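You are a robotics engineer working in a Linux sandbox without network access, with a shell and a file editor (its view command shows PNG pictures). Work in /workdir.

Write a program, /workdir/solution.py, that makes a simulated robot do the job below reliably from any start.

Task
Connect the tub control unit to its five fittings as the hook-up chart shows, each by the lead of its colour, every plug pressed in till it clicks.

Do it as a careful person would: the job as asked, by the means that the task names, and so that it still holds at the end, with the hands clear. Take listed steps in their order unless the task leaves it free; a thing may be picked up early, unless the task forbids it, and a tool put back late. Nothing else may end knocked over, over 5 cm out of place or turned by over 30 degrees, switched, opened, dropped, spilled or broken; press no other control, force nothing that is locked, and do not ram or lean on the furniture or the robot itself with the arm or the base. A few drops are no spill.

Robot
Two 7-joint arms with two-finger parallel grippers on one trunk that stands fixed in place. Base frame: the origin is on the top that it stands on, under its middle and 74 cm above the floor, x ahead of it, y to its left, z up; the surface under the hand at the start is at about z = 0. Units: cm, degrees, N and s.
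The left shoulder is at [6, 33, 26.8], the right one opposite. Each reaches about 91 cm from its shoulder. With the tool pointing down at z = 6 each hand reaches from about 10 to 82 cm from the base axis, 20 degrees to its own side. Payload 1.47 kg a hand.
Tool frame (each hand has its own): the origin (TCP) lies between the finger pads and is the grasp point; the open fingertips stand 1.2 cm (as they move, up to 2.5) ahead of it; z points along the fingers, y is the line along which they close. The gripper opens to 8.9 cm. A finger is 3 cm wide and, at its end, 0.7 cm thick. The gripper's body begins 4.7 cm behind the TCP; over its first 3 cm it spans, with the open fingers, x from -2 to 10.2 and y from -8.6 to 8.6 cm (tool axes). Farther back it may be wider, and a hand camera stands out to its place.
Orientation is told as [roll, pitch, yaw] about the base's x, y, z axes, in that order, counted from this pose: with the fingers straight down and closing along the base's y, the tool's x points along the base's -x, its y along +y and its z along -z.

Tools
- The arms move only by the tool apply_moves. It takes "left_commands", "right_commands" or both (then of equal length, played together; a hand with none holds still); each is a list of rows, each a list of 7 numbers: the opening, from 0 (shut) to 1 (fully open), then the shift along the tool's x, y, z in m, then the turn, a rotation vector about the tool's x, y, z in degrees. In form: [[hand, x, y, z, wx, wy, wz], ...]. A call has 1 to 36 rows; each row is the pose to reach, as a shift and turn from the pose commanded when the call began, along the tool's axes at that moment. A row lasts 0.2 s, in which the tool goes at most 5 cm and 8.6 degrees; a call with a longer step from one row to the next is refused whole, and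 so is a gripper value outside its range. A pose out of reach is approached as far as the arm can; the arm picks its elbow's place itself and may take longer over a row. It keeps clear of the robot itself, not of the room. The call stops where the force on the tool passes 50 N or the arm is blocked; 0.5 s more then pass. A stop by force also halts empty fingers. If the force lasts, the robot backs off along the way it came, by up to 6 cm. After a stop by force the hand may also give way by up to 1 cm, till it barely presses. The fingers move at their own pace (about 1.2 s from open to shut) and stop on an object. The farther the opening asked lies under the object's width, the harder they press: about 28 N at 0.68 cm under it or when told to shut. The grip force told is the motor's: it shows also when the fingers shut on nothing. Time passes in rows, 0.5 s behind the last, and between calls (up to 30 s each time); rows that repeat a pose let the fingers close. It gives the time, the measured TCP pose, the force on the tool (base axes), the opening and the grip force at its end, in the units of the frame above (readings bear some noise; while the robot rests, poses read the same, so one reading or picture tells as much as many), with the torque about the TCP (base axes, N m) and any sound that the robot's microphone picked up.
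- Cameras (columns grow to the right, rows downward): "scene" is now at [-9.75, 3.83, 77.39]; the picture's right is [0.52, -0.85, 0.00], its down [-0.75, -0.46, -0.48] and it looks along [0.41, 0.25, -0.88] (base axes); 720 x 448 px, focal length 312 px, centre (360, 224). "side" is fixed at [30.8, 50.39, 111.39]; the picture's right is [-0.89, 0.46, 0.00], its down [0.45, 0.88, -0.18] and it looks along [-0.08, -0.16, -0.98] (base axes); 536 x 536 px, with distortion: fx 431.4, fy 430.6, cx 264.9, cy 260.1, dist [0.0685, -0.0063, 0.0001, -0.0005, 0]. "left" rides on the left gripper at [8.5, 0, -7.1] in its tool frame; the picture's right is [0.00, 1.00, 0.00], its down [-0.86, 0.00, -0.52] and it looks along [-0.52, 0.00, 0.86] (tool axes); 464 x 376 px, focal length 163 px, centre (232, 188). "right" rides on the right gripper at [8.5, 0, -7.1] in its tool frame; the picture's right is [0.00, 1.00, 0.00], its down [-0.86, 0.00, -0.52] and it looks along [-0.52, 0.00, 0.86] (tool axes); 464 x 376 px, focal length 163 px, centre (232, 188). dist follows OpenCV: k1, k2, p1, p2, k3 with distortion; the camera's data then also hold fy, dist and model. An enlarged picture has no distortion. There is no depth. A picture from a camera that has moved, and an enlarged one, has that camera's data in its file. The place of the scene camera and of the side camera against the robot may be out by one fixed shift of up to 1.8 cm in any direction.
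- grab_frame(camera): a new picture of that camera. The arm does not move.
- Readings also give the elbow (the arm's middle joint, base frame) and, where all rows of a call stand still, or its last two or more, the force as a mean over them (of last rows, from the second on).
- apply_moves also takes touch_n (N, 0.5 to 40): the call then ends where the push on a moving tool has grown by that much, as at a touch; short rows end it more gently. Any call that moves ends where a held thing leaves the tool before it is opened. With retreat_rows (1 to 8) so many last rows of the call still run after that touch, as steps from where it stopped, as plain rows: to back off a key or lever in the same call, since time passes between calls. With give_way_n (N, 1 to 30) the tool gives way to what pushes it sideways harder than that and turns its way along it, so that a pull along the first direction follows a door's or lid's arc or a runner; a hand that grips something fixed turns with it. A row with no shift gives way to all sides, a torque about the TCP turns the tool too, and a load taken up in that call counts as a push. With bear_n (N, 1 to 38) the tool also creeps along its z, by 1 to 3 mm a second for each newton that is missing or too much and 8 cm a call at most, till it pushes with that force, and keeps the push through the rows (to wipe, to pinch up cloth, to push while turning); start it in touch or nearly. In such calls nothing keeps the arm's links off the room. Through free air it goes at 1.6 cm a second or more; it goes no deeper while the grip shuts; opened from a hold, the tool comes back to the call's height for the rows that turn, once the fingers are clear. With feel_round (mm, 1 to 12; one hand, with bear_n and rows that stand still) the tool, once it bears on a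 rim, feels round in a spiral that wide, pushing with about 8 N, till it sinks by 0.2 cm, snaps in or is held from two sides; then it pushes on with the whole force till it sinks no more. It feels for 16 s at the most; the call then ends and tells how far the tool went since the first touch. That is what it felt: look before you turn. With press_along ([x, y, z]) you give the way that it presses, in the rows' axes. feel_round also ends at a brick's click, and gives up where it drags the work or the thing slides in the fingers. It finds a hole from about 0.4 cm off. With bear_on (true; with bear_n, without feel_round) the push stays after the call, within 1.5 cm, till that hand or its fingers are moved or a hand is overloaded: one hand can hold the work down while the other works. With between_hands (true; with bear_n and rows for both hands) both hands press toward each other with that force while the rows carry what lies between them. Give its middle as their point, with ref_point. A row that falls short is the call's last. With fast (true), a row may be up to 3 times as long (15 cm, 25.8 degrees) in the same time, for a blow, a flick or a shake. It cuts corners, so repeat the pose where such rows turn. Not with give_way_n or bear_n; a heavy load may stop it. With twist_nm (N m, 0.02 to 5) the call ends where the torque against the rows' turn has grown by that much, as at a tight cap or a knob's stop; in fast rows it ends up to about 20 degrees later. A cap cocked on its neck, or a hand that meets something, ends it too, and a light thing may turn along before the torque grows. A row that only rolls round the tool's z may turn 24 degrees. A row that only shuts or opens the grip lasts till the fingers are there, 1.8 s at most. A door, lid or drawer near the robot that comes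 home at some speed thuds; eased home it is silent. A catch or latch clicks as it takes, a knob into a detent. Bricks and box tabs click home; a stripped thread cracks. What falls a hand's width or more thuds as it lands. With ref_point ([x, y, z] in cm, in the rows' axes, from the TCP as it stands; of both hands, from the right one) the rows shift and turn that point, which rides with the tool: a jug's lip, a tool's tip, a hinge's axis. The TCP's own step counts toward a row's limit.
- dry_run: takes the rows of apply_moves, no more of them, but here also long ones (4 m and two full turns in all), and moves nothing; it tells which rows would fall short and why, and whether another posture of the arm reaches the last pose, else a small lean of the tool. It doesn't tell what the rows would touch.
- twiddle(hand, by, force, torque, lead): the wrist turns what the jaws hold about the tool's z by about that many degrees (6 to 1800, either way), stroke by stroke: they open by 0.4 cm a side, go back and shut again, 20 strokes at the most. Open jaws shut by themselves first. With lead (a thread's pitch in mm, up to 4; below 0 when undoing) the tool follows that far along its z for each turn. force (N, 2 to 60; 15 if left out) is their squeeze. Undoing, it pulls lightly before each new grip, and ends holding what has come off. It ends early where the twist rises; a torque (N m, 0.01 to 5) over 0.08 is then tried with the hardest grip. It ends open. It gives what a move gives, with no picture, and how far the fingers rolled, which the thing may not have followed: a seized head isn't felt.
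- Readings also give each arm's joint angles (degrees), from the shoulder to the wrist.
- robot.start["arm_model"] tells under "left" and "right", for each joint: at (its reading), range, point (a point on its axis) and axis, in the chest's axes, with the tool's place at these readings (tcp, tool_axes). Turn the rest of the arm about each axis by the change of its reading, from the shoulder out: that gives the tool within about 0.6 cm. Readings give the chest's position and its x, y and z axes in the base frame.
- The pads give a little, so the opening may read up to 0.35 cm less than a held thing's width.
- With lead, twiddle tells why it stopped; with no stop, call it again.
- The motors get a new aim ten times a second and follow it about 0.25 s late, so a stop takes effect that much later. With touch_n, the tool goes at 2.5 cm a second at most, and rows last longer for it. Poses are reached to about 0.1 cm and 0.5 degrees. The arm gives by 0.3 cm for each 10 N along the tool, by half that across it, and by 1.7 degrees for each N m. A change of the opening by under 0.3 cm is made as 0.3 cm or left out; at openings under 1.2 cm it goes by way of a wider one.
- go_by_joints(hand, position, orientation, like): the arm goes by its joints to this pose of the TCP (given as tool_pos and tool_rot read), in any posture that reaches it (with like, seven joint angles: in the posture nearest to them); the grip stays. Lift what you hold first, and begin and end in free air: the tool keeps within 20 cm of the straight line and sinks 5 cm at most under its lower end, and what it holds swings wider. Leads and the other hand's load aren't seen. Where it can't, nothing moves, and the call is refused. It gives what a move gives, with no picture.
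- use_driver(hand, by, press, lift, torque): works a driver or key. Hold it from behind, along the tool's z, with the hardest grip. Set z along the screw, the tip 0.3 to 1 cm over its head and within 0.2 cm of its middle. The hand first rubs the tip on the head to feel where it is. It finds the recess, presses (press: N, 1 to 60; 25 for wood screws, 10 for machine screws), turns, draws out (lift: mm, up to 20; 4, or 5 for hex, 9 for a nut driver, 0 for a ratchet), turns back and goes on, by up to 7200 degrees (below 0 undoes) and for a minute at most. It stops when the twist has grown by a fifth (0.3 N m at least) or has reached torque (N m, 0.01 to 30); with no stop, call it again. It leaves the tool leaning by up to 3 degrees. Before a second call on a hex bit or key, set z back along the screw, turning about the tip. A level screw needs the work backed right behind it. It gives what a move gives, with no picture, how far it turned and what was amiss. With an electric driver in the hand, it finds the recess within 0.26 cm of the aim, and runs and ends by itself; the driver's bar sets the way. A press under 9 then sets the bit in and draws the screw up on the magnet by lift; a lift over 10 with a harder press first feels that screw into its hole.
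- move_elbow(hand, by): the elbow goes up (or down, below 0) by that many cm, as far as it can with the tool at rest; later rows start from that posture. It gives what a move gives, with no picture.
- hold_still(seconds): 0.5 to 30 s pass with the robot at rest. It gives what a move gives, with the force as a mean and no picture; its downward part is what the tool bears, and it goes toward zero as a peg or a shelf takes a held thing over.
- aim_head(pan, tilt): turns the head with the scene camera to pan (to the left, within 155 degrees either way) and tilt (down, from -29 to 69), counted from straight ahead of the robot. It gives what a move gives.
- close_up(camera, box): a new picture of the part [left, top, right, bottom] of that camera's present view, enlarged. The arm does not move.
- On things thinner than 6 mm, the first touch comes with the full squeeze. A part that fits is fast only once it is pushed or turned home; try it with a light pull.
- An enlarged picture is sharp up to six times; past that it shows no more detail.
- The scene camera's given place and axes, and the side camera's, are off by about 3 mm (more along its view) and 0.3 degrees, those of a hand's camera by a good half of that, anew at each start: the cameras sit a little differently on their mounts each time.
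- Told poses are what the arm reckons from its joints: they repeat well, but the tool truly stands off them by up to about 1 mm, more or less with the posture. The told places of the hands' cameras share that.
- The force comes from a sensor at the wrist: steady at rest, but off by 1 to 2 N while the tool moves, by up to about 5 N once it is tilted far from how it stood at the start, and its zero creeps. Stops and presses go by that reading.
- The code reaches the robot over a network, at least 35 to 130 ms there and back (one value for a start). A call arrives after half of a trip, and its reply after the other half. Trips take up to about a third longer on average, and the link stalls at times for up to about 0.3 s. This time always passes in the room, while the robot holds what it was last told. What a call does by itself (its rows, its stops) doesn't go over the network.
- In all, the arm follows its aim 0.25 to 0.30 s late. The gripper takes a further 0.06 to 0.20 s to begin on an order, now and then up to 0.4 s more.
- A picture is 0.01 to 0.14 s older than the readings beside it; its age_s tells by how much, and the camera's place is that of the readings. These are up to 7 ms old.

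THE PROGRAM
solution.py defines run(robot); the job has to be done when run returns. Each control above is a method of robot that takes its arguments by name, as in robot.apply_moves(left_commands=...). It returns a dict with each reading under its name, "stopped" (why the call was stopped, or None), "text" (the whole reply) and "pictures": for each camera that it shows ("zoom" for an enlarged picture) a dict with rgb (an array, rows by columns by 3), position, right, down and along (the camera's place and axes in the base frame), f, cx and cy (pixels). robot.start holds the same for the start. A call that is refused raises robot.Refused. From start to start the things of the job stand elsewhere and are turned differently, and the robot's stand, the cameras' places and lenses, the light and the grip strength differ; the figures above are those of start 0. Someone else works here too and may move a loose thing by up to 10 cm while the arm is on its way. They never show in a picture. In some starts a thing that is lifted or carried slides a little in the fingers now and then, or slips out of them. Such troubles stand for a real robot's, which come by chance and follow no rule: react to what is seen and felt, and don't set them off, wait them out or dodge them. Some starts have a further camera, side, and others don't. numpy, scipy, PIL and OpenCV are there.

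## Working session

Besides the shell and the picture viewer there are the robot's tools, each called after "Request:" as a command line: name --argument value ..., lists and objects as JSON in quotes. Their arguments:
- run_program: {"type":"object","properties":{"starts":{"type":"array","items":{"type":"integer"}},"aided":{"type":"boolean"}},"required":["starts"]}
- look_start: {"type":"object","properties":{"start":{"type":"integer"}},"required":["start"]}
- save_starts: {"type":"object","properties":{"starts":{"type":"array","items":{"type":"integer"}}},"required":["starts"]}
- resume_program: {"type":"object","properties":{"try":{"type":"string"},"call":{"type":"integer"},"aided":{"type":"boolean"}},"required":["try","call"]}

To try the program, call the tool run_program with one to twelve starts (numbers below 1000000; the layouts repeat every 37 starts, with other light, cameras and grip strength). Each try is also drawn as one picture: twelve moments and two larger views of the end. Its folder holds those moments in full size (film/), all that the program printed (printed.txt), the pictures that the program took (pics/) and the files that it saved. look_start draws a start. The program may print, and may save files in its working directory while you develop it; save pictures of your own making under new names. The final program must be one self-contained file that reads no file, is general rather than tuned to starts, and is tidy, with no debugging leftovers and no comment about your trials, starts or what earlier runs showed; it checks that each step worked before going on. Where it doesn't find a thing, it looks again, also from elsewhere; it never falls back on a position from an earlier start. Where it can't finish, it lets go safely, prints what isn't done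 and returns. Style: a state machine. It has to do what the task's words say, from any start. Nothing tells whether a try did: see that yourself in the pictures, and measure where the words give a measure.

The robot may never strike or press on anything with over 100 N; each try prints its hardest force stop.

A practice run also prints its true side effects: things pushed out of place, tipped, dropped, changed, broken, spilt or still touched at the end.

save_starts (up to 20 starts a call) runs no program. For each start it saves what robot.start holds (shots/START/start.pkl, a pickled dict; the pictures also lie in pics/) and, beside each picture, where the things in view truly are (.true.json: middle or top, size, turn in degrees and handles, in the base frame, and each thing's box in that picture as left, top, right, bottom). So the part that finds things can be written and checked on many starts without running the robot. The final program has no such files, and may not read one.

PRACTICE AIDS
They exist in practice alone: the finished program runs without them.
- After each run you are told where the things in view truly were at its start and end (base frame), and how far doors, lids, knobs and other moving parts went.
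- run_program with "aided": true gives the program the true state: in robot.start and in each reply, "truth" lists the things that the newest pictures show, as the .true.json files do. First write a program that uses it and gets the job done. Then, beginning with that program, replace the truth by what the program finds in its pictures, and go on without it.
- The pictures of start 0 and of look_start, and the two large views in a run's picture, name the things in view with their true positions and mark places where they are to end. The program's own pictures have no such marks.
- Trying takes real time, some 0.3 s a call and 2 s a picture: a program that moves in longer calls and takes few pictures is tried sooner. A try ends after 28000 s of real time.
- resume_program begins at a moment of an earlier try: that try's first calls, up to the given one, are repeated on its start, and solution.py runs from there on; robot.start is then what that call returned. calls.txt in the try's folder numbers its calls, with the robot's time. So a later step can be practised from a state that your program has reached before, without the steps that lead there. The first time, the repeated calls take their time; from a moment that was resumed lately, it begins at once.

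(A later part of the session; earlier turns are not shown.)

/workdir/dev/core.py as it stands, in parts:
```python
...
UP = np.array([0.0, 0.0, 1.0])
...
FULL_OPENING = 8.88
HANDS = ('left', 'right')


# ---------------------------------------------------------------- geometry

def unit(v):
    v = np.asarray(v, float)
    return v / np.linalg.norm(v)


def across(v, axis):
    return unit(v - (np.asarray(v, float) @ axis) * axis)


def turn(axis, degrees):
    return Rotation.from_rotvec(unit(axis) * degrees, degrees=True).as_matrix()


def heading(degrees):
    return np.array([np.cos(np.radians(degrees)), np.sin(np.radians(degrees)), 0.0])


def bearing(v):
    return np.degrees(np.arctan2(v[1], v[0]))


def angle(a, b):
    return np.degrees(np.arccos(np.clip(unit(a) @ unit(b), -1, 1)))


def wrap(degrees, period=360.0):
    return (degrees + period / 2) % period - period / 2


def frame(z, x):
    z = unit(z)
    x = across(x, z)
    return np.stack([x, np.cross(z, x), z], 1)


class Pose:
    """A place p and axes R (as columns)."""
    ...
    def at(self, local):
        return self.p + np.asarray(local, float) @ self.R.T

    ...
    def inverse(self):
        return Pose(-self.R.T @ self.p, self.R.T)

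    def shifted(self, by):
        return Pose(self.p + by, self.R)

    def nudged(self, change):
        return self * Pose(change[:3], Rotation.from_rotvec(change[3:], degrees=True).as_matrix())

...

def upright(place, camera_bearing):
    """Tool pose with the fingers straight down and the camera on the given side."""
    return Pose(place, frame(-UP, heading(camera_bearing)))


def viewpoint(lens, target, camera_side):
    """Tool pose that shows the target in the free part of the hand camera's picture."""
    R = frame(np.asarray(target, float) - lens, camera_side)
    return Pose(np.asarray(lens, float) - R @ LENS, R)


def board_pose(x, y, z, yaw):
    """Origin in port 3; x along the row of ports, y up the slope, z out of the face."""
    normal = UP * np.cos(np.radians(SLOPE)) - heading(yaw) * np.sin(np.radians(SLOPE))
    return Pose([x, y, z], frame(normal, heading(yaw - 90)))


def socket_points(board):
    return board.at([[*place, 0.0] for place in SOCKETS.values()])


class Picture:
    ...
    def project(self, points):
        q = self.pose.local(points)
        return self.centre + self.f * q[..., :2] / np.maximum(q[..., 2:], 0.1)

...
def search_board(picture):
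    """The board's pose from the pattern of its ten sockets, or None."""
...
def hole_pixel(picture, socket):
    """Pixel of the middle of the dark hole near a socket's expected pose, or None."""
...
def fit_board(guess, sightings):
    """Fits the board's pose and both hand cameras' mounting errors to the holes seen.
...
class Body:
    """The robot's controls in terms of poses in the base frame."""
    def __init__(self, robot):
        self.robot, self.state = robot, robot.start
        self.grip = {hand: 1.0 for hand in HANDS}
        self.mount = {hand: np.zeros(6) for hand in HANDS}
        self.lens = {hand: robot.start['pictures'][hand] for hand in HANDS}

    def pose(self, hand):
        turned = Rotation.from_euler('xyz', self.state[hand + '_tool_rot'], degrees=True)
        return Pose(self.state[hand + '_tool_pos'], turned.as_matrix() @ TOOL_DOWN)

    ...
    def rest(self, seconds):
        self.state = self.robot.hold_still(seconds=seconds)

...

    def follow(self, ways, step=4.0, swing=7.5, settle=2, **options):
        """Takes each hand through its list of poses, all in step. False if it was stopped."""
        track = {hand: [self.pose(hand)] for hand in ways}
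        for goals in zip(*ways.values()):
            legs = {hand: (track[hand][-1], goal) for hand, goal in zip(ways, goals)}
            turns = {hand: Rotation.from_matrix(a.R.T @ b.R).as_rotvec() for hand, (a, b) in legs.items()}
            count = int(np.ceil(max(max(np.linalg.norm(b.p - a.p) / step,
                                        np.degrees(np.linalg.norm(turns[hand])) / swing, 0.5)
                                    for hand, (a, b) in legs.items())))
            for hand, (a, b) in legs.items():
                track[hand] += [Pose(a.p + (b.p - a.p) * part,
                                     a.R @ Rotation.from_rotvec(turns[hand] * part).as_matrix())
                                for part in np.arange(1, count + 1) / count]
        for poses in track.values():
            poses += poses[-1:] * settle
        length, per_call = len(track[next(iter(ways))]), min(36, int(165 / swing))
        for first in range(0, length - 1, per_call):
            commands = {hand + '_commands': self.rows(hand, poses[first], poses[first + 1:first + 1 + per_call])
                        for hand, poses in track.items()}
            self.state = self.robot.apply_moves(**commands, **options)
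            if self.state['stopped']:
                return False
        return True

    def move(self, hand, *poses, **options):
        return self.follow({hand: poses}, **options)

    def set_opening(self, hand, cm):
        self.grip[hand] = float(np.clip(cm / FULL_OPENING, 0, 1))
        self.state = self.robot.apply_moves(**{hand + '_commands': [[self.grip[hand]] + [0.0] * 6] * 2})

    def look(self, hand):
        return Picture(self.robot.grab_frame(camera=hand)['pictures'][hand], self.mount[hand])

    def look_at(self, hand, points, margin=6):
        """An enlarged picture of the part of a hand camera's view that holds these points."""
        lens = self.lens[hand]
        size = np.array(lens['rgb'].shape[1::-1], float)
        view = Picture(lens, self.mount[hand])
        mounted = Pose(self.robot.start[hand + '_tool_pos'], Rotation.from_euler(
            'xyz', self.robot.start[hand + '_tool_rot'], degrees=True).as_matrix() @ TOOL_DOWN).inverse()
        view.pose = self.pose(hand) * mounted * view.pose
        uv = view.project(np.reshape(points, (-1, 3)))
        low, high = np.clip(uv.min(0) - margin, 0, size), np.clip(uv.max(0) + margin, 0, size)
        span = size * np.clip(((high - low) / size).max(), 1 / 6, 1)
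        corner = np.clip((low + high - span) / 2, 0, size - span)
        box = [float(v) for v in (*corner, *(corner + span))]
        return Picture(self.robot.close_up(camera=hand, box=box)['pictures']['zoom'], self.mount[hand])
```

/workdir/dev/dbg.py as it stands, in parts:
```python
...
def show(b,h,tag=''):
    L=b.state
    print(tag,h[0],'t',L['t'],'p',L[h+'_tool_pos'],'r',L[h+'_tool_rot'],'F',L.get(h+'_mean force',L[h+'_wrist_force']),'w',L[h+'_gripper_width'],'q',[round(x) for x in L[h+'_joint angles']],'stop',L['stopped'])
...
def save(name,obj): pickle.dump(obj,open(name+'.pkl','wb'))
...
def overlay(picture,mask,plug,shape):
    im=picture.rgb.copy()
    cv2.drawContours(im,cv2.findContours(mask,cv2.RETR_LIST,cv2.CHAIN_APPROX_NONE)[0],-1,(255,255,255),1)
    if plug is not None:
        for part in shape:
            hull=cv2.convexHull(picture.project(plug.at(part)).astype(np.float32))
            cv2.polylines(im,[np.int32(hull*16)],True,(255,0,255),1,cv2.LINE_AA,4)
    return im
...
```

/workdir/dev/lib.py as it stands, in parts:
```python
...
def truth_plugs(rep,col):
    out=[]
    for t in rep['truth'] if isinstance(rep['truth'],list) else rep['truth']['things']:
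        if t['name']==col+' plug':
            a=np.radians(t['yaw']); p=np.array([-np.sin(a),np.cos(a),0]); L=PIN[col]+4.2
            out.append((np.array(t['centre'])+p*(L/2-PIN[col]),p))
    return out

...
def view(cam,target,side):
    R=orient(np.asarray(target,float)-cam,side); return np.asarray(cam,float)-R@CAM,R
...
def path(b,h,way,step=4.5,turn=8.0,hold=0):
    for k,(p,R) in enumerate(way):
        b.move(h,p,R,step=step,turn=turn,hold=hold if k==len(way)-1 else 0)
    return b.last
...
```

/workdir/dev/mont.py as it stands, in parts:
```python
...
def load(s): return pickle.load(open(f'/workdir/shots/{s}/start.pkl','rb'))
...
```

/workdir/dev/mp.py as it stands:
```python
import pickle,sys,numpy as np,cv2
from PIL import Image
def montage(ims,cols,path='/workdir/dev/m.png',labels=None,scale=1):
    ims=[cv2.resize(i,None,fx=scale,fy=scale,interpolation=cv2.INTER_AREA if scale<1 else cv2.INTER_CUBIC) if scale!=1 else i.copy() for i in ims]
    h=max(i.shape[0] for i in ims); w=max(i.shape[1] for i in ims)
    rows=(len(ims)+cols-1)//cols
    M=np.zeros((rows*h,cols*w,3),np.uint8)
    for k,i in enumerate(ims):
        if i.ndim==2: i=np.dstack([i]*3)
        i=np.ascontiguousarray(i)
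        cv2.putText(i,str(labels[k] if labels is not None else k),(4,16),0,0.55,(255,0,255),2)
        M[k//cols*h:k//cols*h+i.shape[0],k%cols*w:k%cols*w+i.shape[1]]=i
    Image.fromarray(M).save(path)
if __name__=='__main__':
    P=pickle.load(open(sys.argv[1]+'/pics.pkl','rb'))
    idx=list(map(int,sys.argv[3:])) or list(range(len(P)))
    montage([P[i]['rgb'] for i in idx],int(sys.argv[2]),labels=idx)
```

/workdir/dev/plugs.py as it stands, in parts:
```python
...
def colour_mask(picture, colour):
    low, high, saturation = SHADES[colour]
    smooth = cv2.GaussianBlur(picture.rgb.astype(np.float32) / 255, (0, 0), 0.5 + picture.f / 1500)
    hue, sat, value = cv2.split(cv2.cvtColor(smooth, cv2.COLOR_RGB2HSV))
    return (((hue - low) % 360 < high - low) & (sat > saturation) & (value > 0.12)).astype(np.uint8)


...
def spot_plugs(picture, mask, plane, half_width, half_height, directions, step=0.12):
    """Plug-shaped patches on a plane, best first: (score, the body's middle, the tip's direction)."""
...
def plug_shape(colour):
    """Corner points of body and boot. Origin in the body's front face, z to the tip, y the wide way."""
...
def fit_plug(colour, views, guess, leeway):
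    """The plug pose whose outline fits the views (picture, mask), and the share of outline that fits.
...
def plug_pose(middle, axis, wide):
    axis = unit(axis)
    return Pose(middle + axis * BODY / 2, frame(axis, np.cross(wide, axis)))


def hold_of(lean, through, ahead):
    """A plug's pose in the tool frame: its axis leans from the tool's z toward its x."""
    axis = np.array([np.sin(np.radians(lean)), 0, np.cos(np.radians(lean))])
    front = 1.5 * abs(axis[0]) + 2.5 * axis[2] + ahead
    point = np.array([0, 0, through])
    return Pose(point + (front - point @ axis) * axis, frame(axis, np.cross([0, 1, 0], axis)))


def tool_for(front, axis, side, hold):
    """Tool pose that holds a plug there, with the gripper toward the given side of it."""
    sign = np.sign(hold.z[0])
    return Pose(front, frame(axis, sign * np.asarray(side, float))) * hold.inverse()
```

```bash
cd /workdir; python3 - <<'EOF'
import re
s=open('dev/core.py').read()
s=s.replace('''HANDS = ('left', 'right')
''','''HANDS = ('left', 'right')
OTHER = {'left': 'right', 'right': 'left'}
SHOULDER = {'left': np.array([6.0, 33.0, 26.8]), 'right': np.array([6.0, -33.0, 26.8])}
''')
s=s.replace('''def viewpoint(''','''def tilt_of(pose):
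    """The least turn that takes straight down to a tool's z, and the camera's bearing without it."""
    axis = np.cross(-UP, pose.z)
    tilt = Rotation.from_rotvec(axis / max(np.linalg.norm(axis), 1e-9) * angle(-UP, pose.z), degrees=True)
    return tilt.as_rotvec(degrees=True), bearing(tilt.inv().apply(pose.x))


def blend(hand, a, b, step, swing):
    """A function that gives the poses between a and b, and the number of rows that they need.

    The camera never turns past the arm's own shoulder: the wrist's last joint ends there.
    """
    (tilt_a, side_a), (tilt_b, side_b) = tilt_of(a), tilt_of(b)
    out_a, out_b = (bearing(pose.p - SHOULDER[hand]) for pose in (a, b))
    roll = wrap(side_b - side_a)
    if abs(roll) > 25:
        roll = wrap(side_b - out_b) - wrap(side_a - out_a) + wrap(out_b - out_a)

    def between(part):
        tilt = Rotation.from_rotvec(tilt_a + (tilt_b - tilt_a) * part, degrees=True).as_matrix()
        return Pose(a.p + (b.p - a.p) * part, tilt @ upright(a.p, side_a + roll * part).R)

    turned = np.linalg.norm(tilt_b - tilt_a) + abs(roll)
    return between, int(np.ceil(max(np.linalg.norm(b.p - a.p) / step, turned / swing, 0.5)))


def viewpoint(''')
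a=s.index("            legs = {hand: (track"); b=s.index("        for poses in track.values():")
s=s[:a]+'''            legs = {hand: blend(hand, track[hand][-1], goal, step, swing) for hand, goal in zip(ways, goals)}
            count = max(rows for _, rows in legs.values())
            for hand, (between, _) in legs.items():
                track[hand] += [between(part) for part in np.arange(1, count + 1) / count]
'''+s[b:]
s=s.replace("step=4.0, swing=7.5","step=4.0, swing=8.0")
open('dev/core.py','w').write(s)
EOF
cat > dev/exp.py <<'EOF'
import sys,pickle,time
from plugs import *
from dbg import *
WORK={'left':hold_of(35,0.9,0.45),'right':hold_of(-65,1.0,0.45)}
STATION=np.array([35.,-4,16])
class Ctx:
    def __init__(s,robot,load=None):
        s.b=Body(robot); s.robot=robot; s.D={'pics':[]}; s.held={}
        if load:
            d=pickle.load(open(load,'rb')); s.B=d['B']; s.b.mount=d['mount']; s.b.grip=d['grip']; s.held=d['held']; s.b.lens=d['lens']; s.b.camera=d['camera']
    def keep(s,name):
        pickle.dump(dict(B=s.B,mount=s.b.mount,grip=s.b.grip,held=s.held,lens=s.b.lens,camera=s.b.camera),open(name+'.pkl','wb')); save('D',s.D)
        print('KEPT',name,'t',s.b.state['t'])
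    def note(s,tag,pic,*more): s.D['pics'].append((tag,pic,*more))
    def truth(s,col):
        return [(t['centre'],t.get('yaw'),t.get('tilt')) for t in s.b.state.get('truth',[]) if t['name']==col+' plug']
def survey(c):
    b=c.b
    b.follow({'left':[upright([30,62,36],90)],'right':[upright([30,18,35],180)]})
    g=search_board(b.look('right')); S=[]
    def take(hand):
        nonlocal g
        B=board_pose(*g); P=socket_points(B)
        for group in ([0,1,2,5,6],[3,4,7,8,9]):
            p=b.look_at(hand,P[group],12)
            for i in group:
                uv=hole_pixel(p,Pose(P[i],B.R))
                if uv is not None: S.append((hand,p,i,uv))
        if len(S)>=4: g,m,e=fit_board(g,S); return m,e
    take('right')
    mid=board_pose(*g).at([0,5.4,0])
    for off,side in (([2,-19,32],[0,1,0]),([0,-29,20],[0,1,1])):
        b.move('right',viewpoint(mid+off,mid,side),settle=3); take('right')
    b.move('right',upright([30,-22,36],90))
    for off,side in (([4,18,32],[0,1,0]),([12,8,30],[1,0,0]),([8,-12,30],[1,-1,0])):
        b.move('left',viewpoint(mid+off,mid,side),settle=3); m,e=take('left')
    print('board',g,len(S),'rms %.3f'%np.sqrt((e**2).mean()))
    b.mount=m; c.B=board_pose(*g)
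def pick_truth(c,col,hand,k=0):
    from lib import truth_plugs
    b=c.b
    F,p=truth_plugs(c.T0,col)[k]; F[2]=0.75
    R=tool_for(F,p,UP,hold_of(-70,1,0.4)).R
    x,z=R[:,0],R[:,2]
    tcp=F-0.25*p-(2.5*z-1.5*x); tcp[2]=0.15-(2.5*z+1.5*x)[2]
    T=Pose(tcp,R); b.grip[hand]=3.5/FULL_OPENING
    b.move(hand,Pose([*tcp[:2],36],R),T.shifted(-6*z))
    b.move(hand,T,step=1.5,touch_n=6); b.set_opening(hand,0); show(b,hand,'picked')
    b.move(hand,T.shifted([0,0,15]),step=2); b.move(hand,Pose([*tcp[:2],58],R),step=3)
def see_hanging(c,col,hand,where,sides):
    b=c.b; views=[]; rays=[]
    for k,side in enumerate(sides):
        lens=where+heading(side)*20+UP*6
        b.move(hand,viewpoint(lens,where-UP*3,UP),settle=5)
        if k==0:
            pic=b.look(hand); mask=colour_mask(pic,col)
            plane=Pose(where,frame(heading(side),np.cross(UP,heading(side))))
            found=spot_plugs(pic,mask,plane,12,12,np.arange(-130,-49,10)); c.note('wide',pic,mask)
            print('spots',[(round(float(s),2),p.round(1),d.round(2)) for s,p,d in found])
            _,mid,axis=found[0]
            rays=(pic.pose.p,unit(mid-pic.pose.p))
            z=b.look_at(hand,[mid+UP*3.5,mid-UP*4.5]); views.append((z,colour_mask(z,col)))
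        else:
            pic=b.look(hand); mask=colour_mask(pic,col)
            plane=Pose(mid,frame(np.cross(rays[1],UP)*np.sign(np.cross(rays[1],UP)@heading(side)),rays[1]))
            plane=Pose(mid,frame(heading(side),np.cross(UP,heading(side))))
            found=spot_plugs(pic,mask,plane,12,8,np.arange(-130,-49,10)); c.note('wide',pic,mask)
            print('spots',[(round(float(s),2),p.round(1),d.round(2)) for s,p,d in found])
            r2=unit(found[0][1]-pic.pose.p)
            t=np.linalg.lstsq(np.stack([rays[1],-r2],1),pic.pose.p-rays[0],rcond=None)[0]
            mid=rays[0]+t[0]*rays[1]
            z=b.look_at(hand,[mid+UP*3.5,mid-UP*4.5]); views.append((z,colour_mask(z,col)))
    best=None
    for roll in ((0,45,90,135) if col=='blue' else (0,)):
        plug,q=fit_plug(col,views,plug_pose(mid,-UP,heading(roll)),[1,1,1,25,25,30])
        print(' fit',roll,plug.p,plug.z,'wide',round(bearing(plug.y)),'q %.3f'%q)
        if best is None or q>best[1]: best=(plug,q)
    for z,m in views: c.note('hang',z,m,best[0],col)
    print('truth',c.truth(col))
    return best[0]
def take(c,col,hand,plug,side):
    b=c.b; side=heading(side)
    if col=='blue':
        side=max((plug.x,-plug.x,plug.y,-plug.y),key=lambda v:v@side)
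    T=tool_for(plug.p,plug.z,side,WORK[hand]); b.grip[hand]=5/FULL_OPENING
    s=across(side,plug.z)
    b.move(hand,T.shifted(s*8),T.shifted(s*4)); b.move(hand,T,step=1.5); show(b,hand,'at plug')
    c.note('pre',b.look(hand))
    b.set_opening(hand,0); show(b,hand,'taken')
    H=WORK[hand]
    if col=='blue' and abs(side@plug.y)>0.7: H=H*Pose([0,0,0],turn(UP,90))
    c.held[hand]=H
    P=b.pose(hand)*H
    z=b.look_at(hand,[P.at([0,0,3]),P.at([0,0,-5])],10); c.note('held',z,colour_mask(z,col),P,col)
EOF
python3 - <<'EOF'
s=open('/workdir/dev/core.py').read()
a=s.index("        self.lens = {hand: robot.start"); b=s.index("    def pose(self, hand):")
s=s[:a]+'''        self.lens = {hand: robot.start['pictures'].get(hand) for hand in HANDS} if robot.start.get('pictures') else {}
        self.camera = {hand: self.pose(hand).inverse() * Picture(self.lens[hand]).told for hand in HANDS if self.lens.get(hand)}

'''+s[b:]
a=s.index("        lens = self.lens[hand]\n"); b=s.index("        uv = view.project(np.reshape")
s=s[:a]+'''        view = Picture(self.lens[hand])
        view.pose = (self.pose(hand) * self.camera[hand]).nudged(self.mount[hand])
        size = view.size.astype(float)
'''+s[b:]
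open('/workdir/dev/core.py','w').write(s)
EOF
cat > solution.py <<'EOF'
import sys
sys.path.insert(0,'/workdir/dev')
from exp import *
def run(robot):
    c=Ctx(robot); b=c.b; c.T0=robot.start
    survey(c); c.keep('s1')
    try:
        pick_truth(c,'blue','left')
        side=-110
        b.move('left',upright([35,20,58],-30),upright(STATION-heading(side)*7+UP*42,side),upright(STATION-heading(side)*7+UP*32,side)); show(b,'left','hold')
        c.keep('s2')
        b.move('right',upright([30,-25,25],90))
        plug=see_hanging(c,'blue','right',STATION,(-150,-85))
        take(c,'blue','right',plug,side)
    finally:
        c.keep('s3')
EOF
```

```text
(no output)
```

Request:
run_program --starts '[0]' --aided true

```text
start 0: the program crashed; ended at 57 s after 32 calls; force stops 0; side effects: ctl blue lead a is still touched; picture: runs/012_start0/film.png
truly, at the start (base frame, cm): red lead middle [47.4, 72.2, 0.3]; red plug middle [41.7, 63.5, 0.7], turned 166.0 degrees; red plug middle [48.2, 61.8, 0.7], turned 166.0 degrees; blue lead middle [33.0, 69.2, 0.3]; blue plug middle [30.0, 59.0, 0.8], turned -178.0 degrees; blue plug middle [36.8, 59.3, 0.8], turned -178.0 degrees; yellow lead middle [15.7, 67.5, 0.3]; yellow plug middle [8.6, 59.8, 0.7], turned 156.0 degrees; yellow plug middle [14.8, 57.1, 0.7], turned 156.0 degrees; green lead middle [16.9, -4.7, 0.3]; green plug middle [10.9, 5.1, 0.8], turned 14.0 degrees; green plug middle [17.5, 6.8, 0.8], turned 14.0 degrees; orange lead middle [42.8, -7.1, 0.3]; orange plug middle [40.3, 4.0, 0.8], turned -4.0 degrees; orange plug middle [47.1, 3.5, 0.8], turned -4.0 degrees; hook-up chart middle [60.0, 30.8, 13.4], turned -97.0 degrees
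truly, at the end (base frame, cm): red lead middle [47.4, 72.2, 0.3]; red plug middle [41.7, 63.5, 0.7], turned 166.0 degrees; red plug middle [48.2, 61.8, 0.7], turned 166.0 degrees; blue lead middle [37.2, 0.8, 43.5]; blue plug middle [37.0, 6.8, 55.3], turned -1.0 degrees; blue plug middle [34.8, 2.1, 26.2], turned 162.0 degrees; yellow lead middle [15.7, 67.5, 0.3]; yellow plug middle [8.6, 59.8, 0.7], turned 156.0 degrees; yellow plug middle [14.8, 57.1, 0.7], turned 156.0 degrees; green lead middle [16.9, -4.7, 0.3]; green plug middle [10.9, 5.1, 0.8], turned 14.0 degrees; green plug middle [17.5, 6.8, 0.8], turned 14.0 degrees; orange lead middle [42.8, -7.1, 0.3]; orange plug middle [40.3, 4.0, 0.8], turned -4.0 degrees; orange plug middle [47.1, 3.5, 0.8], turned -4.0 degrees
board [20.56 29.98  5.42 -0.1 ] 48 rms 0.020
KEPT s1 t 24.8
picked l t 38.0 p [29.94, 60.08, 3.06] r [-0.2, -20.1, -88.1] F [-0.31, -0.22, 0.26] w 1.72 q [-57, 13, 2, 137, 16, 48, 25] stop None
hold l t 50.9 p [37.01, 6.61, 57.79] r [0.2, 0.1, 88.4] F [-0.1, -0.1, -0.5] w 1.72 q [21, 21, 44, 27, -21, 136, -43] stop None
KEPT s2 t 50.9
spots []
KEPT s3 t 56.6
Traceback (most recent call last):
  File "solution.py", line 13, in run
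    plug=see_hanging(c,'blue','right',STATION,(-150,-85))
  File "/workdir/dev/exp.py", line 60, in see_hanging
    _,mid,axis=found[0]
               ~~~~~^^^
IndexError: list index out of range
```

```bash
cd /workdir; tail -12 runs/012_start0/calls.txt | cut -c1-300; ls runs/012_start0
```

```text
21 29.8 s apply_moves
22 32.9 s apply_moves
23 36.3 s apply_moves
24 38.0 s apply_moves
25 40.6 s apply_moves
26 44.1 s apply_moves
27 48.8 s apply_moves
28 50.9 s apply_moves
29 52.5 s apply_moves
30 55.8 s apply_moves
31 56.6 s apply_moves
32 56.8 s grab_frame
D.pkl
calls.txt
film
film.png
pics
printed.txt
s1.pkl
s2.pkl
s3.pkl
solution.py
```

```bash
cd /workdir; python3 - <<'EOF'
s=open('/workdir/dev/core.py').read()
s=s.replace('''            if self.state['stopped']:
                return False
''','''            last = min(first + per_call, length - 1)
            if self.state['stopped'] or any(apart(self.pose(hand), poses[last]) > 1.5 for hand, poses in track.items()):
                print('NOT THERE', self.state['stopped'], [l[:200] for l in self.state['text'].split('\\n') if 'short' in l])
                return False
''')
s=s.replace('''def upright(place, camera_bearing):
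    """Tool pose with the fingers straight down and the camera on the given side."""
    return Pose(place, frame(-UP, heading(camera_bearing)))
''','''def apart(a, b):
    """A distance between poses in cm, with four degrees counting as one."""
    return np.linalg.norm(a.p - b.p) + np.degrees(Rotation.from_matrix(a.R.T @ b.R).magnitude()) / 4


def upright(place, camera_bearing, lean=0.0):
    """Tool pose with the camera on the given side and the fingers down, leaning toward that side."""
    side = heading(camera_bearing)
    return Pose(place, turn(np.cross(side, UP), lean) @ frame(-UP, side))
''')
open('/workdir/dev/core.py','w').write(s)
s=open('/workdir/dev/exp.py').read()
s=s.replace("b.move(hand,Pose([*tcp[:2],58],R),step=3)","b.move(hand,Pose([*tcp[:2],45],R),step=3)")
open('/workdir/dev/exp.py','w').write(s)
EOF
cat > solution.py <<'EOF'
import sys
sys.path.insert(0,'/workdir/dev')
from exp import *
def run(robot):
    c=Ctx(robot); b=c.b; c.T0=robot.start
    survey(c); c.keep('s1')
    try:
        pick_truth(c,'blue','left')
        side=-110
        H=STATION-heading(side)*6
        b.move('left',upright([34,55,54],30,15),upright([35,15,54],-30,15),upright(H+UP*34,side),upright(H+UP*30,side)); show(b,'left','hold')
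        c.keep('s2')
        b.move('right',upright([30,-25,25],90))
        plug=see_hanging(c,'blue','right',STATION,(-150,-85))
        take(c,'blue','right',plug,side)
    finally:
        c.keep('s3')
EOF
```

```text
(no output)
```

Request:
run_program --starts '[0]' --aided true

```text
start 0: the program ran to its end; ended at 68 s after 40 calls; force stops 0; side effects: ctl blue lead a is still touched; ctl blue lead b is still touched; picture: runs/013_start0/film.png
truly, at the start (base frame, cm): red lead middle [47.4, 72.2, 0.3]; red plug middle [41.7, 63.5, 0.7], turned 166.0 degrees; red plug middle [48.2, 61.8, 0.7], turned 166.0 degrees; blue lead middle [33.0, 69.2, 0.3]; blue plug middle [30.0, 59.0, 0.8], turned -178.0 degrees; blue plug middle [36.8, 59.3, 0.8], turned -178.0 degrees; yellow lead middle [15.7, 67.5, 0.3]; yellow plug middle [8.6, 59.8, 0.7], turned 156.0 degrees; yellow plug middle [14.8, 57.1, 0.7], turned 156.0 degrees; green lead middle [16.9, -4.7, 0.3]; green plug middle [10.9, 5.1, 0.8], turned 14.0 degrees; green plug middle [17.5, 6.8, 0.8], turned 14.0 degrees; orange lead middle [42.8, -7.1, 0.3]; orange plug middle [40.3, 4.0, 0.8], turned -4.0 degrees; orange plug middle [47.1, 3.5, 0.8], turned -4.0 degrees; hook-up chart middle [60.0, 30.8, 13.4], turned -97.0 degrees
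truly, at the end (base frame, cm): red lead middle [47.4, 72.2, 0.3]; red plug middle [41.7, 63.5, 0.7], turned 166.0 degrees; red plug middle [48.2, 61.8, 0.7], turned 166.0 degrees; blue lead middle [35.3, -5.1, 31.9]; blue plug middle [37.1, 1.8, 43.6], turned -20.0 degrees; blue plug middle [33.3, -5.4, 14.4], turned 149.0 degrees; yellow lead middle [15.7, 67.5, 0.3]; yellow plug middle [8.6, 59.8, 0.7], turned 156.0 degrees; yellow plug middle [14.8, 57.1, 0.7], turned 156.0 degrees; green lead middle [16.9, -4.7, 0.3]; green plug middle [10.9, 5.1, 0.8], turned 14.0 degrees; green plug middle [17.5, 6.8, 0.8], turned 14.0 degrees; orange lead middle [42.8, -7.1, 0.3]; orange plug middle [40.3, 4.0, 0.8], turned -4.0 degrees; orange plug middle [47.1, 3.5, 0.8], turned -4.0 degrees
board [20.56 29.98  5.43 -0.11] 48 rms 0.020
KEPT s1 t 24.9
picked l t 38.0 p [29.97, 60.11, 3.05] r [0.1, -20.3, -88.4] F [-0.34, -0.16, 0.2] w 1.72 q [-58, 13, 4, 137, 16, 48, 25] stop None
hold l t 52.7 p [36.97, 1.61, 46.13] r [0.2, 0.1, 70.1] F [0.28, -0.43, -1.11] w 1.72 q [-11, -2, 54, 79, 2, 102, -66] stop None
KEPT s2 t 52.7
NOT THERE None ['right hand out of reach, approached as far as the arm can: row 8 (row 8: joint 2, 4 at its end (1 is at the shoulder); short by 0.6 cm and 3.0 degrees)']
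spots [(0.74, array([34.6, -3.3, 10.5]), array([-0.17,  0.3 , -0.94])), (0.65, array([34.5, -3.1, 12.5]), array([-0.25,  0.43, -0.87]))]
spots [(0.69, array([33.1, -3.4, 12.3]), array([-0.34, -0.03, -0.94])), (0.62, array([32.7, -3.4, 14.1]), array([-0.34, -0.03, -0.94]))]
 fit 0 [33.35 -4.69 11.36] [-0. -0. -1.] wide 0 q 0.000
 fit 45 [33.35 -4.69 11.36] [-0. -0. -1.] wide 45 q 0.000
 fit 90 [33.35 -4.69 11.36] [-0. -0. -1.] wide 90 q 0.000
 fit 135 [33.35 -4.69 11.36] [-0. -0. -1.] wide 135 q 0.000
truth [([37.1, 1.8, 43.6], -20.0, 70), ([33.1, -6.0, 14.5], 150.0, 4)]
at plug r t 65.7 p [33.33, -5.6, 14.26] r [-0.1, 65.0, -90.1] F [0.09, 0.33, 0.03] w 5.0 q [96, -87, -108, 161, -71, 20, -38] stop None
taken r t 67.7 p [33.32, -5.59, 14.27] r [-0.1, 65.1, -90.1] F [-0.01, 0.06, -0.08] w 2.2 q [96, -87, -108, 161, -71, 20, -39] stop None
KEPT s3 t 67.7
```

```bash
cd /workdir; cat > dev/vd.py <<'EOF'
import sys,pickle
sys.path.insert(0,'/workdir/dev')
from plugs import *
from dbg import *
from mp import montage
D=pickle.load(open(sys.argv[1]+'/D.pkl','rb'))['pics']
idx=list(map(int,sys.argv[3:])) or range(len(D))
ims=[]
for i in idx:
    d=D[i]
    if len(d)==2 or (len(d)>2 and d[2] is None): ims.append(d[1].rgb if hasattr(d[1],'rgb') else d[1])
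    elif len(d)==3: ims.append(overlay(d[1],d[2],None,None))
    else: ims.append(overlay(d[1],d[2],d[3],plug_shape(d[4])))
montage(ims,int(sys.argv[2]),labels=['%d %s'%(i,D[i][0]) for i in idx])
print([(i,d[0]) for i,d in enumerate(D)])
EOF
python3 dev/vd.py runs/013_start0 3
```

```text
[(0, 'wide'), (1, 'wide'), (2, 'hang'), (3, 'hang'), (4, 'pre'), (5, 'held')]
```

View /workdir/dev/m.png

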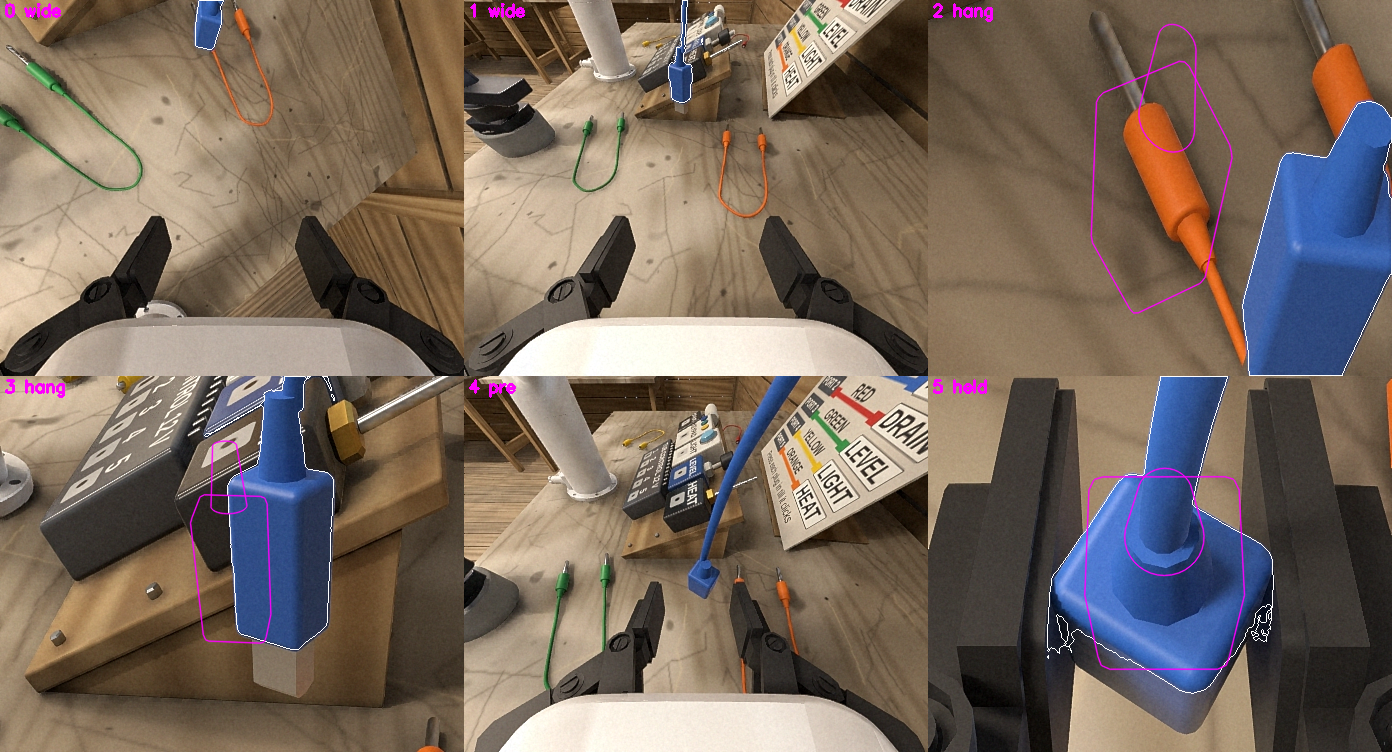

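```bash
cd /workdir; python3 - <<'EOF'
s=open('/workdir/dev/exp.py').read()
s=s.replace("STATION=np.array([35.,-4,16])","STATION=np.array([39.,-13,17])")
a=s.index("def see_hanging"); b=s.index("def take(c,col")
s=s[:a]+'''def spot_hanging(c,pic,col,where):
    mask=colour_mask(pic,col); out=unit((pic.pose.p-where)*[1,1,0]); found=[]
    for near in (-4,0,4):
        plane=Pose(where+out*near,frame(out,np.cross(UP,out)))
        found+=spot_plugs(pic,mask,plane,11,10,np.arange(-120,-59,10))
    found.sort(key=lambda f:-f[0]); c.note('wide',pic,mask)
    print('spots',[(round(float(s),2),p.round(1)) for s,p,d in found[:3]])
    return found[0][1]
def see_hanging(c,col,hand,where,sides):
    b=c.b; views=[]; rays=[]
    for k,side in enumerate(sides):
        T=tool_for(where-UP*1.5,-UP,heading(side),WORK[hand])
        b.move(hand,T.shifted(-12*T.z),settle=5); show(b,hand,'view')
        pic=b.look(hand); where=spot_hanging(c,pic,col,where)
        rays.append((pic.pose.p,unit(where-pic.pose.p)))
        z=b.look_at(hand,[where+UP*4,where-UP*5]); views.append((z,colour_mask(z,col)))
    t=np.linalg.lstsq(np.stack([rays[0][1],-rays[1][1]],1),rays[1][0]-rays[0][0],rcond=None)[0]
    mid=rays[0][0]+t[0]*rays[0][1]
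    best=None
    for roll in ((0,45,90,135) if col=='blue' else (0,)):
        plug,q=fit_plug(col,views,plug_pose(mid,-UP,heading(roll)),[1,1,1,25,25,30])
        print(' fit',roll,plug.p,plug.z,'wide',round(bearing(plug.y)),'q %.3f'%q)
        if best is None or q>best[1]: best=(plug,q)
    for z,m in views: c.note('hang',z,m,best[0],col)
    print('truth',c.truth(col),'mine',best[0].at([0,0,(PIN[col]-4.2)/2]))
    return best[0]
'''+s[b:]
s=s.replace("b.move(hand,T.shifted(s*8),T.shifted(s*4)); b.move","b.move(hand,T.shifted(s*4-T.z*6),T.shifted(s*4)); b.move")
open('/workdir/dev/exp.py','w').write(s)
EOF
cat > solution.py <<'EOF'
import sys
sys.path.insert(0,'/workdir/dev')
from exp import *
def run(robot):
    c=Ctx(robot,'/workdir/runs/013_start0/s1.pkl'); b=c.b; c.T0=pickle.load(open('/workdir/dev/t0.pkl','rb'))
    try:
        pick_truth(c,'blue','left')
        b.move('right',upright([35,-35,28],90,45))
        H=STATION-heading(-70)*7
        b.move('left',upright([34,55,54],30,15),upright([35,15,54],-30,15),upright(H+UP*29,-70,15)); show(b,'left','hold')
        c.keep('s2')
        plug=see_hanging(c,'blue','right',STATION,(-50,-105))
        take(c,'blue','right',plug,-75)
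        c.keep('s3')
        b.follow({'left':[b.pose('left').shifted([0,2,-5]),upright([35,3,35],-40,20)],'right':[b.pose('right').shifted([0,-2,2]),upright([38,-17,40],105,65)]})
        show(b,'left','swap');show(b,'right','swap'); c.note('scene',robot.grab_frame(camera='side')['pictures']['side']['rgb'])
        b.set_opening('left',6)
        b.move('left',upright([38,12,40],0,0))
        b.move('right',upright(STATION-heading(-35)*7+UP*30,-35,0)); show(b,'right','hold')
        plug=see_hanging(c,'blue','left',STATION,(85,30))
        take(c,'blue','left',plug,55)
        c.keep('s4')
        L=tool_for(np.array([35,7,27.]),-UP,heading(10),WORK['left']); R=tool_for(np.array([36,-12,27.]),-UP,heading(-85),WORK['right'])
        b.follow({'left':[b.pose('left').shifted([1,6,3]),L],'right':[b.pose('right').shifted([0,-4,-5]),R]})
        show(b,'left','form');show(b,'right','form')
        c.note('R',b.look('right')); c.note('L',b.look('left'))
        P=b.pose('left')*c.held['left']; z=b.look_at('right',[P.at([0,0,3]),P.at([0,0,-5])],5); c.note('cross',z,colour_mask(z,'blue'),P,'blue')
        c.note('side',robot.grab_frame(camera='side')['pictures']['side']['rgb'])
    finally:
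        c.keep('s5')
EOF
python3 - <<'EOF'
import json,pickle,glob
d=json.load(open('/workdir/shots/0/pics/000_side.true.json'))
print(type(d), list(d)[:5] if isinstance(d,dict) else d[0])
pickle.dump({'truth':d},open('/workdir/dev/t0.pkl','wb'))
EOF
sed -n 17,22p runs/013_start0/calls.txt
```

```text
<class 'dict'> ['time_s', 'things']
17 21.5 s close_up
18 24.9 s apply_moves
19 25.0 s close_up
20 25.1 s close_up
21 29.9 s apply_moves
22 32.9 s apply_moves
```

```bash
cd /workdir; head -3 runs/013_start0/calls.txt; sed -i "s/'rb'))\$/'rb'))/" solution.py; python3 - <<'EOF'
import json,pickle
d=json.load(open('/workdir/shots/0/pics/000_side.true.json'))
pickle.dump({'truth':d['things']},open('/workdir/dev/t0.pkl','wb'))
EOF
```

```text
1 3.4 s apply_moves
2 3.5 s grab_frame
3 4.1 s close_up
```

Request:
resume_program --try "013_start0" --call 20 --aided true

```text
start 0: the program crashed; ended at 91 s after 29 calls; force stops 0; side effects: none; picture: runs/014_start0/film.png
truly, at the start (base frame, cm): red lead middle [47.4, 72.2, 0.3]; red plug middle [41.7, 63.5, 0.7], turned 166.0 degrees; red plug middle [48.2, 61.8, 0.7], turned 166.0 degrees; blue lead middle [33.0, 69.2, 0.3]; blue plug middle [30.0, 59.0, 0.8], turned -178.0 degrees; blue plug middle [36.8, 59.3, 0.8], turned -178.0 degrees; yellow lead middle [15.7, 67.5, 0.3]; yellow plug middle [8.6, 59.8, 0.7], turned 156.0 degrees; yellow plug middle [14.8, 57.1, 0.7], turned 156.0 degrees; green lead middle [16.9, -4.7, 0.3]; green plug middle [10.9, 5.1, 0.8], turned 14.0 degrees; green plug middle [17.5, 6.8, 0.8], turned 14.0 degrees; orange lead middle [42.8, -7.1, 0.3]; orange plug middle [40.3, 4.0, 0.8], turned -4.0 degrees; orange plug middle [47.1, 3.5, 0.8], turned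 -4.0 degrees; hook-up chart middle [60.0, 30.8, 13.4], turned -97.0 degrees
truly, at the end (base frame, cm): red lead middle [47.4, 72.2, 0.3]; red plug middle [41.7, 63.5, 0.7], turned 166.0 degrees; red plug middle [48.2, 61.8, 0.7], turned 166.0 degrees; blue lead middle [47.9, 5.6, 3.0]; blue plug middle [40.0, 4.7, 1.1], turned -120.0 degrees; blue plug middle [41.1, -1.3, 1.0], turned -137.0 degrees; yellow lead middle [15.7, 67.5, 0.3]; yellow plug middle [8.6, 59.8, 0.7], turned 156.0 degrees; yellow plug middle [14.8, 57.1, 0.7], turned 156.0 degrees; green lead middle [16.9, -4.7, 0.3]; green plug middle [10.9, 5.1, 0.8], turned 14.0 degrees; green plug middle [17.5, 6.8, 0.8], turned 14.0 degrees; orange lead middle [43.5, -7.0, 0.3]; orange plug middle [45.6, 3.3, 0.7], turned -25.0 degrees; orange plug middle [47.2, 3.5, 0.7], turned -8.0 degrees
137, 16, 47, 25] stop None
hold l t 53.8 p [36.64, -6.46, 45.73] r [-0.3, 14.7, 110.1] F [0.31, -0.56, -0.35] w 1.72 q [-24, -10, 65, 87, 16, 84, -27] stop None
KEPT s2 t 53.8
view r t 57.6 p [46.52, -21.98, 23.41] r [0.2, 65.2, -49.9] F [0.32, 0.15, -0.2] w 8.88 q [122, -45, -114, 100, 15, 95, -120] stop None
spots [(0.9, array([36.9, -9.5, 14.7])), (0.73, array([ 39.4, -12.7,  19. ]))]
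view r t 62.6 p [33.84, -20.94, 21.2] r [-0.5, 65.2, -105.6] F [-0.05, 0.1, 0.01] w 8.88 q [29, -50, -46, 171, 44, 48, -113] stop None
spots [(0.73, array([ 40.6, -14.7,  10.8])), (0.71, array([46. , -7.9, 21.3])), (0.69, array([45.6, -7.8, 19.4]))]
 fit 0 [ 39.75 -14.31  18.26] [ 0.19 -0.47 -0.86] wide 31 q 0.140
 fit 45 [ 39.78 -14.26  18.18] [ 0.19 -0.44 -0.88] wide 32 q 0.144
 fit 90 [ 39.8  -14.28  18.16] [ 0.23 -0.49 -0.84] wide 125 q 0.118
 fit 135 [ 39.8  -14.28  18.15] [ 0.23 -0.49 -0.84] wide 125 q 0.119
truth [([36.8, -6.8, 43.2], 21.0, 56), ([39.4, -16.3, 15.5], -171.0, 4)] mine [ 39.5  -13.62  19.46]
at plug r t 68.8 p [39.65, -13.73, 21.15] r [-5.4, 36.4, -61.5] F [0.05, 0.17, -0.08] w 5.0 q [54, -5, -42, 127, 31, 76, -121] stop None
taken r t 70.8 p [39.67, -13.73, 21.18] r [-5.4, 36.7, -61.5] F [-0.01, -0.03, 0.0] w 0.0 q [54, -4, -42, 127, 31, 76, -121] stop None
KEPT s3 t 70.8
swap l t 73.8 p [35.05, 3.01, 34.94] r [0.2, 20.2, 139.7] F [-0.01, 0.01, -0.16] w 1.68 q [-15, -44, 44, 128, 37, 69, -24] stop None
swap r t 73.8 p [37.96, -16.99, 39.96] r [-0.1, 65.2, -75.3] F [-0.08, 0.23, 0.24] w 0.0 q [48, -28, -46, 127, 44, 87, -106] stop None
hold r t 85.1 p [33.25, -8.93, 46.99] r [0.1, 0.1, 145.0] F [-0.16, -0.04, 0.11] w 0.0 q [21, -16, 16, 93, 4, 103, 72] stop None
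view l t 90.6 p [39.7, -5.73, 28.77] r [-0.2, -35.0, -94.8] F [-0.24, -0.47, 0.4] w 6.0 q [-50, -36, 71, 120, 71, 77, 84] stop None
spots []
KEPT s5 t 90.6
Traceback (most recent call last):
  File "solution.py", line 20, in run
    plug=see_hanging(c,'blue','left',STATION,(85,30))
  File "/workdir/dev/exp.py", line 63, in see_hanging
    pic=b.look(hand); where=spot_hanging(c,pic,col,where)
                            ~~~~~~~~~~~~^^^^^^^^^^^^^^^^^
  File "/workdir/dev/exp.py", line 57, in spot_hanging
    return found[0][1]
           ~~~~~^^^
IndexError: list index out of range
```

```bash
cd /workdir; head -3 runs/014_start0/printed.txt; python3 dev/vd.py runs/014_start0 4 0 1 2 3
```

```text
picked l t 38.2 p [29.96, 60.04, 2.99] r [0.1, -19.8, -88.1] F [-0.32, -0.22, 0.32] w 1.72 q [-57, 13, 3, 137, 16, 47, 25] stop None
hold l t 53.8 p [36.64, -6.46, 45.73] r [-0.3, 14.7, 110.1] F [0.31, -0.56, -0.35] w 1.72 q [-24, -10, 65, 87, 16, 84, -27] stop None
KEPT s2 t 53.8
[(0, 'wide'), (1, 'wide'), (2, 'hang'), (3, 'hang'), (4, 'pre'), (5, 'held'), (6, 'scene'), (7, 'wide')]
```

View /workdir/dev/m.png

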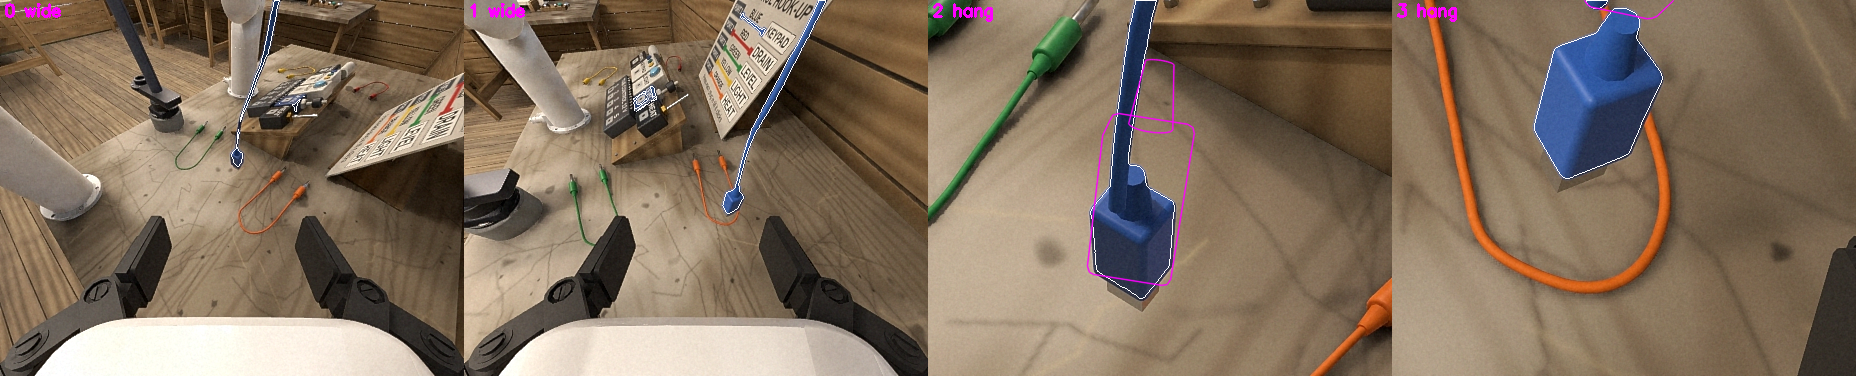

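```bash
cd /workdir; sed -n 19,36p runs/014_start0/calls.txt; cat > solution.py <<'EOF'
import sys
sys.path.insert(0,'/workdir/dev')
from exp import *
def run(robot):
    c=Ctx(robot,'/workdir/runs/014_start0/s2.pkl'); b=c.b
    for k in range(24):
        r=robot.grab_frame(camera='right'); b.state=r
        print(r['t'],c.truth('blue')[-1:],r['left_wrist_force'])
        if k%4==3: b.rest(2)
        else: time.sleep(0.15)
EOF
```

```text
19 25.0 s close_up
20 25.1 s close_up
21 29.8 s apply_moves
22 32.8 s apply_moves
23 36.3 s apply_moves
24 38.2 s apply_moves
25 40.8 s apply_moves
26 43.7 s apply_moves
27 45.9 s apply_moves
28 50.8 s apply_moves
29 53.8 s apply_moves
30 57.6 s apply_moves
31 57.8 s grab_frame
32 57.9 s close_up
33 62.6 s apply_moves
34 62.7 s grab_frame
35 62.8 s close_up
36 67.2 s apply_moves
```

Request:
resume_program --try "014_start0" --call 30 --aided true

```text
start 0: the program crashed; ended at 58 s after 1 calls; force stops 0; side effects: ctl blue lead a is still touched; picture: runs/015_start0/film.png
truly, at the start (base frame, cm): red lead middle [47.4, 72.2, 0.3]; red plug middle [41.7, 63.5, 0.7], turned 166.0 degrees; red plug middle [48.2, 61.8, 0.7], turned 166.0 degrees; blue lead middle [33.0, 69.2, 0.3]; blue plug middle [30.0, 59.0, 0.8], turned -178.0 degrees; blue plug middle [36.8, 59.3, 0.8], turned -178.0 degrees; yellow lead middle [15.7, 67.5, 0.3]; yellow plug middle [8.6, 59.8, 0.7], turned 156.0 degrees; yellow plug middle [14.8, 57.1, 0.7], turned 156.0 degrees; green lead middle [16.9, -4.7, 0.3]; green plug middle [10.9, 5.1, 0.8], turned 14.0 degrees; green plug middle [17.5, 6.8, 0.8], turned 14.0 degrees; orange lead middle [42.8, -7.1, 0.3]; orange plug middle [40.3, 4.0, 0.8], turned -4.0 degrees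; orange plug middle [47.1, 3.5, 0.8], turned -4.0 degrees; hook-up chart middle [60.0, 30.8, 13.4], turned -97.0 degrees
truly, at the end (base frame, cm): red lead middle [47.4, 72.2, 0.3]; red plug middle [41.7, 63.5, 0.7], turned 166.0 degrees; red plug middle [48.2, 61.8, 0.7], turned 166.0 degrees; blue lead middle [39.5, -11.6, 32.6]; blue plug middle [36.8, -6.8, 43.3], turned 21.0 degrees; blue plug middle [37.3, -10.5, 15.2], turned -176.0 degrees; yellow lead middle [15.7, 67.5, 0.3]; yellow plug middle [8.6, 59.8, 0.7], turned 156.0 degrees; yellow plug middle [14.8, 57.1, 0.7], turned 156.0 degrees; green lead middle [16.9, -4.7, 0.3]; green plug middle [10.9, 5.1, 0.8], turned 14.0 degrees; green plug middle [17.5, 6.8, 0.8], turned 14.0 degrees; orange lead middle [42.8, -7.1, 0.3]; orange plug middle [40.3, 4.0, 0.8], turned -4.0 degrees; orange plug middle [47.1, 3.5, 0.8], turned -4.0 degrees
Traceback (most recent call last):
  File "solution.py", line 8, in run
    print(r['t'],c.truth('blue')[-1:],r['left_wrist_force'])
          ~^^^^^
KeyError: 't'
```

```bash
cd /workdir; cat > solution.py <<'EOF'
import sys
sys.path.insert(0,'/workdir/dev')
from exp import *
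def run(robot):
    c=Ctx(robot,'/workdir/runs/014_start0/s2.pkl'); b=c.b
    for k in range(28):
        r=robot.grab_frame(camera='right')
        if k==0: print(r.keys(), r['text'])
        print(b.state['t'],[(t['centre'],t['yaw'],t['tilt']) for t in r['truth'] if t['name']=='blue plug'][-1:])
        if k%4==3: b.rest(3)
        else: time.sleep(0.15)
EOF
```

```text
(no output)
```

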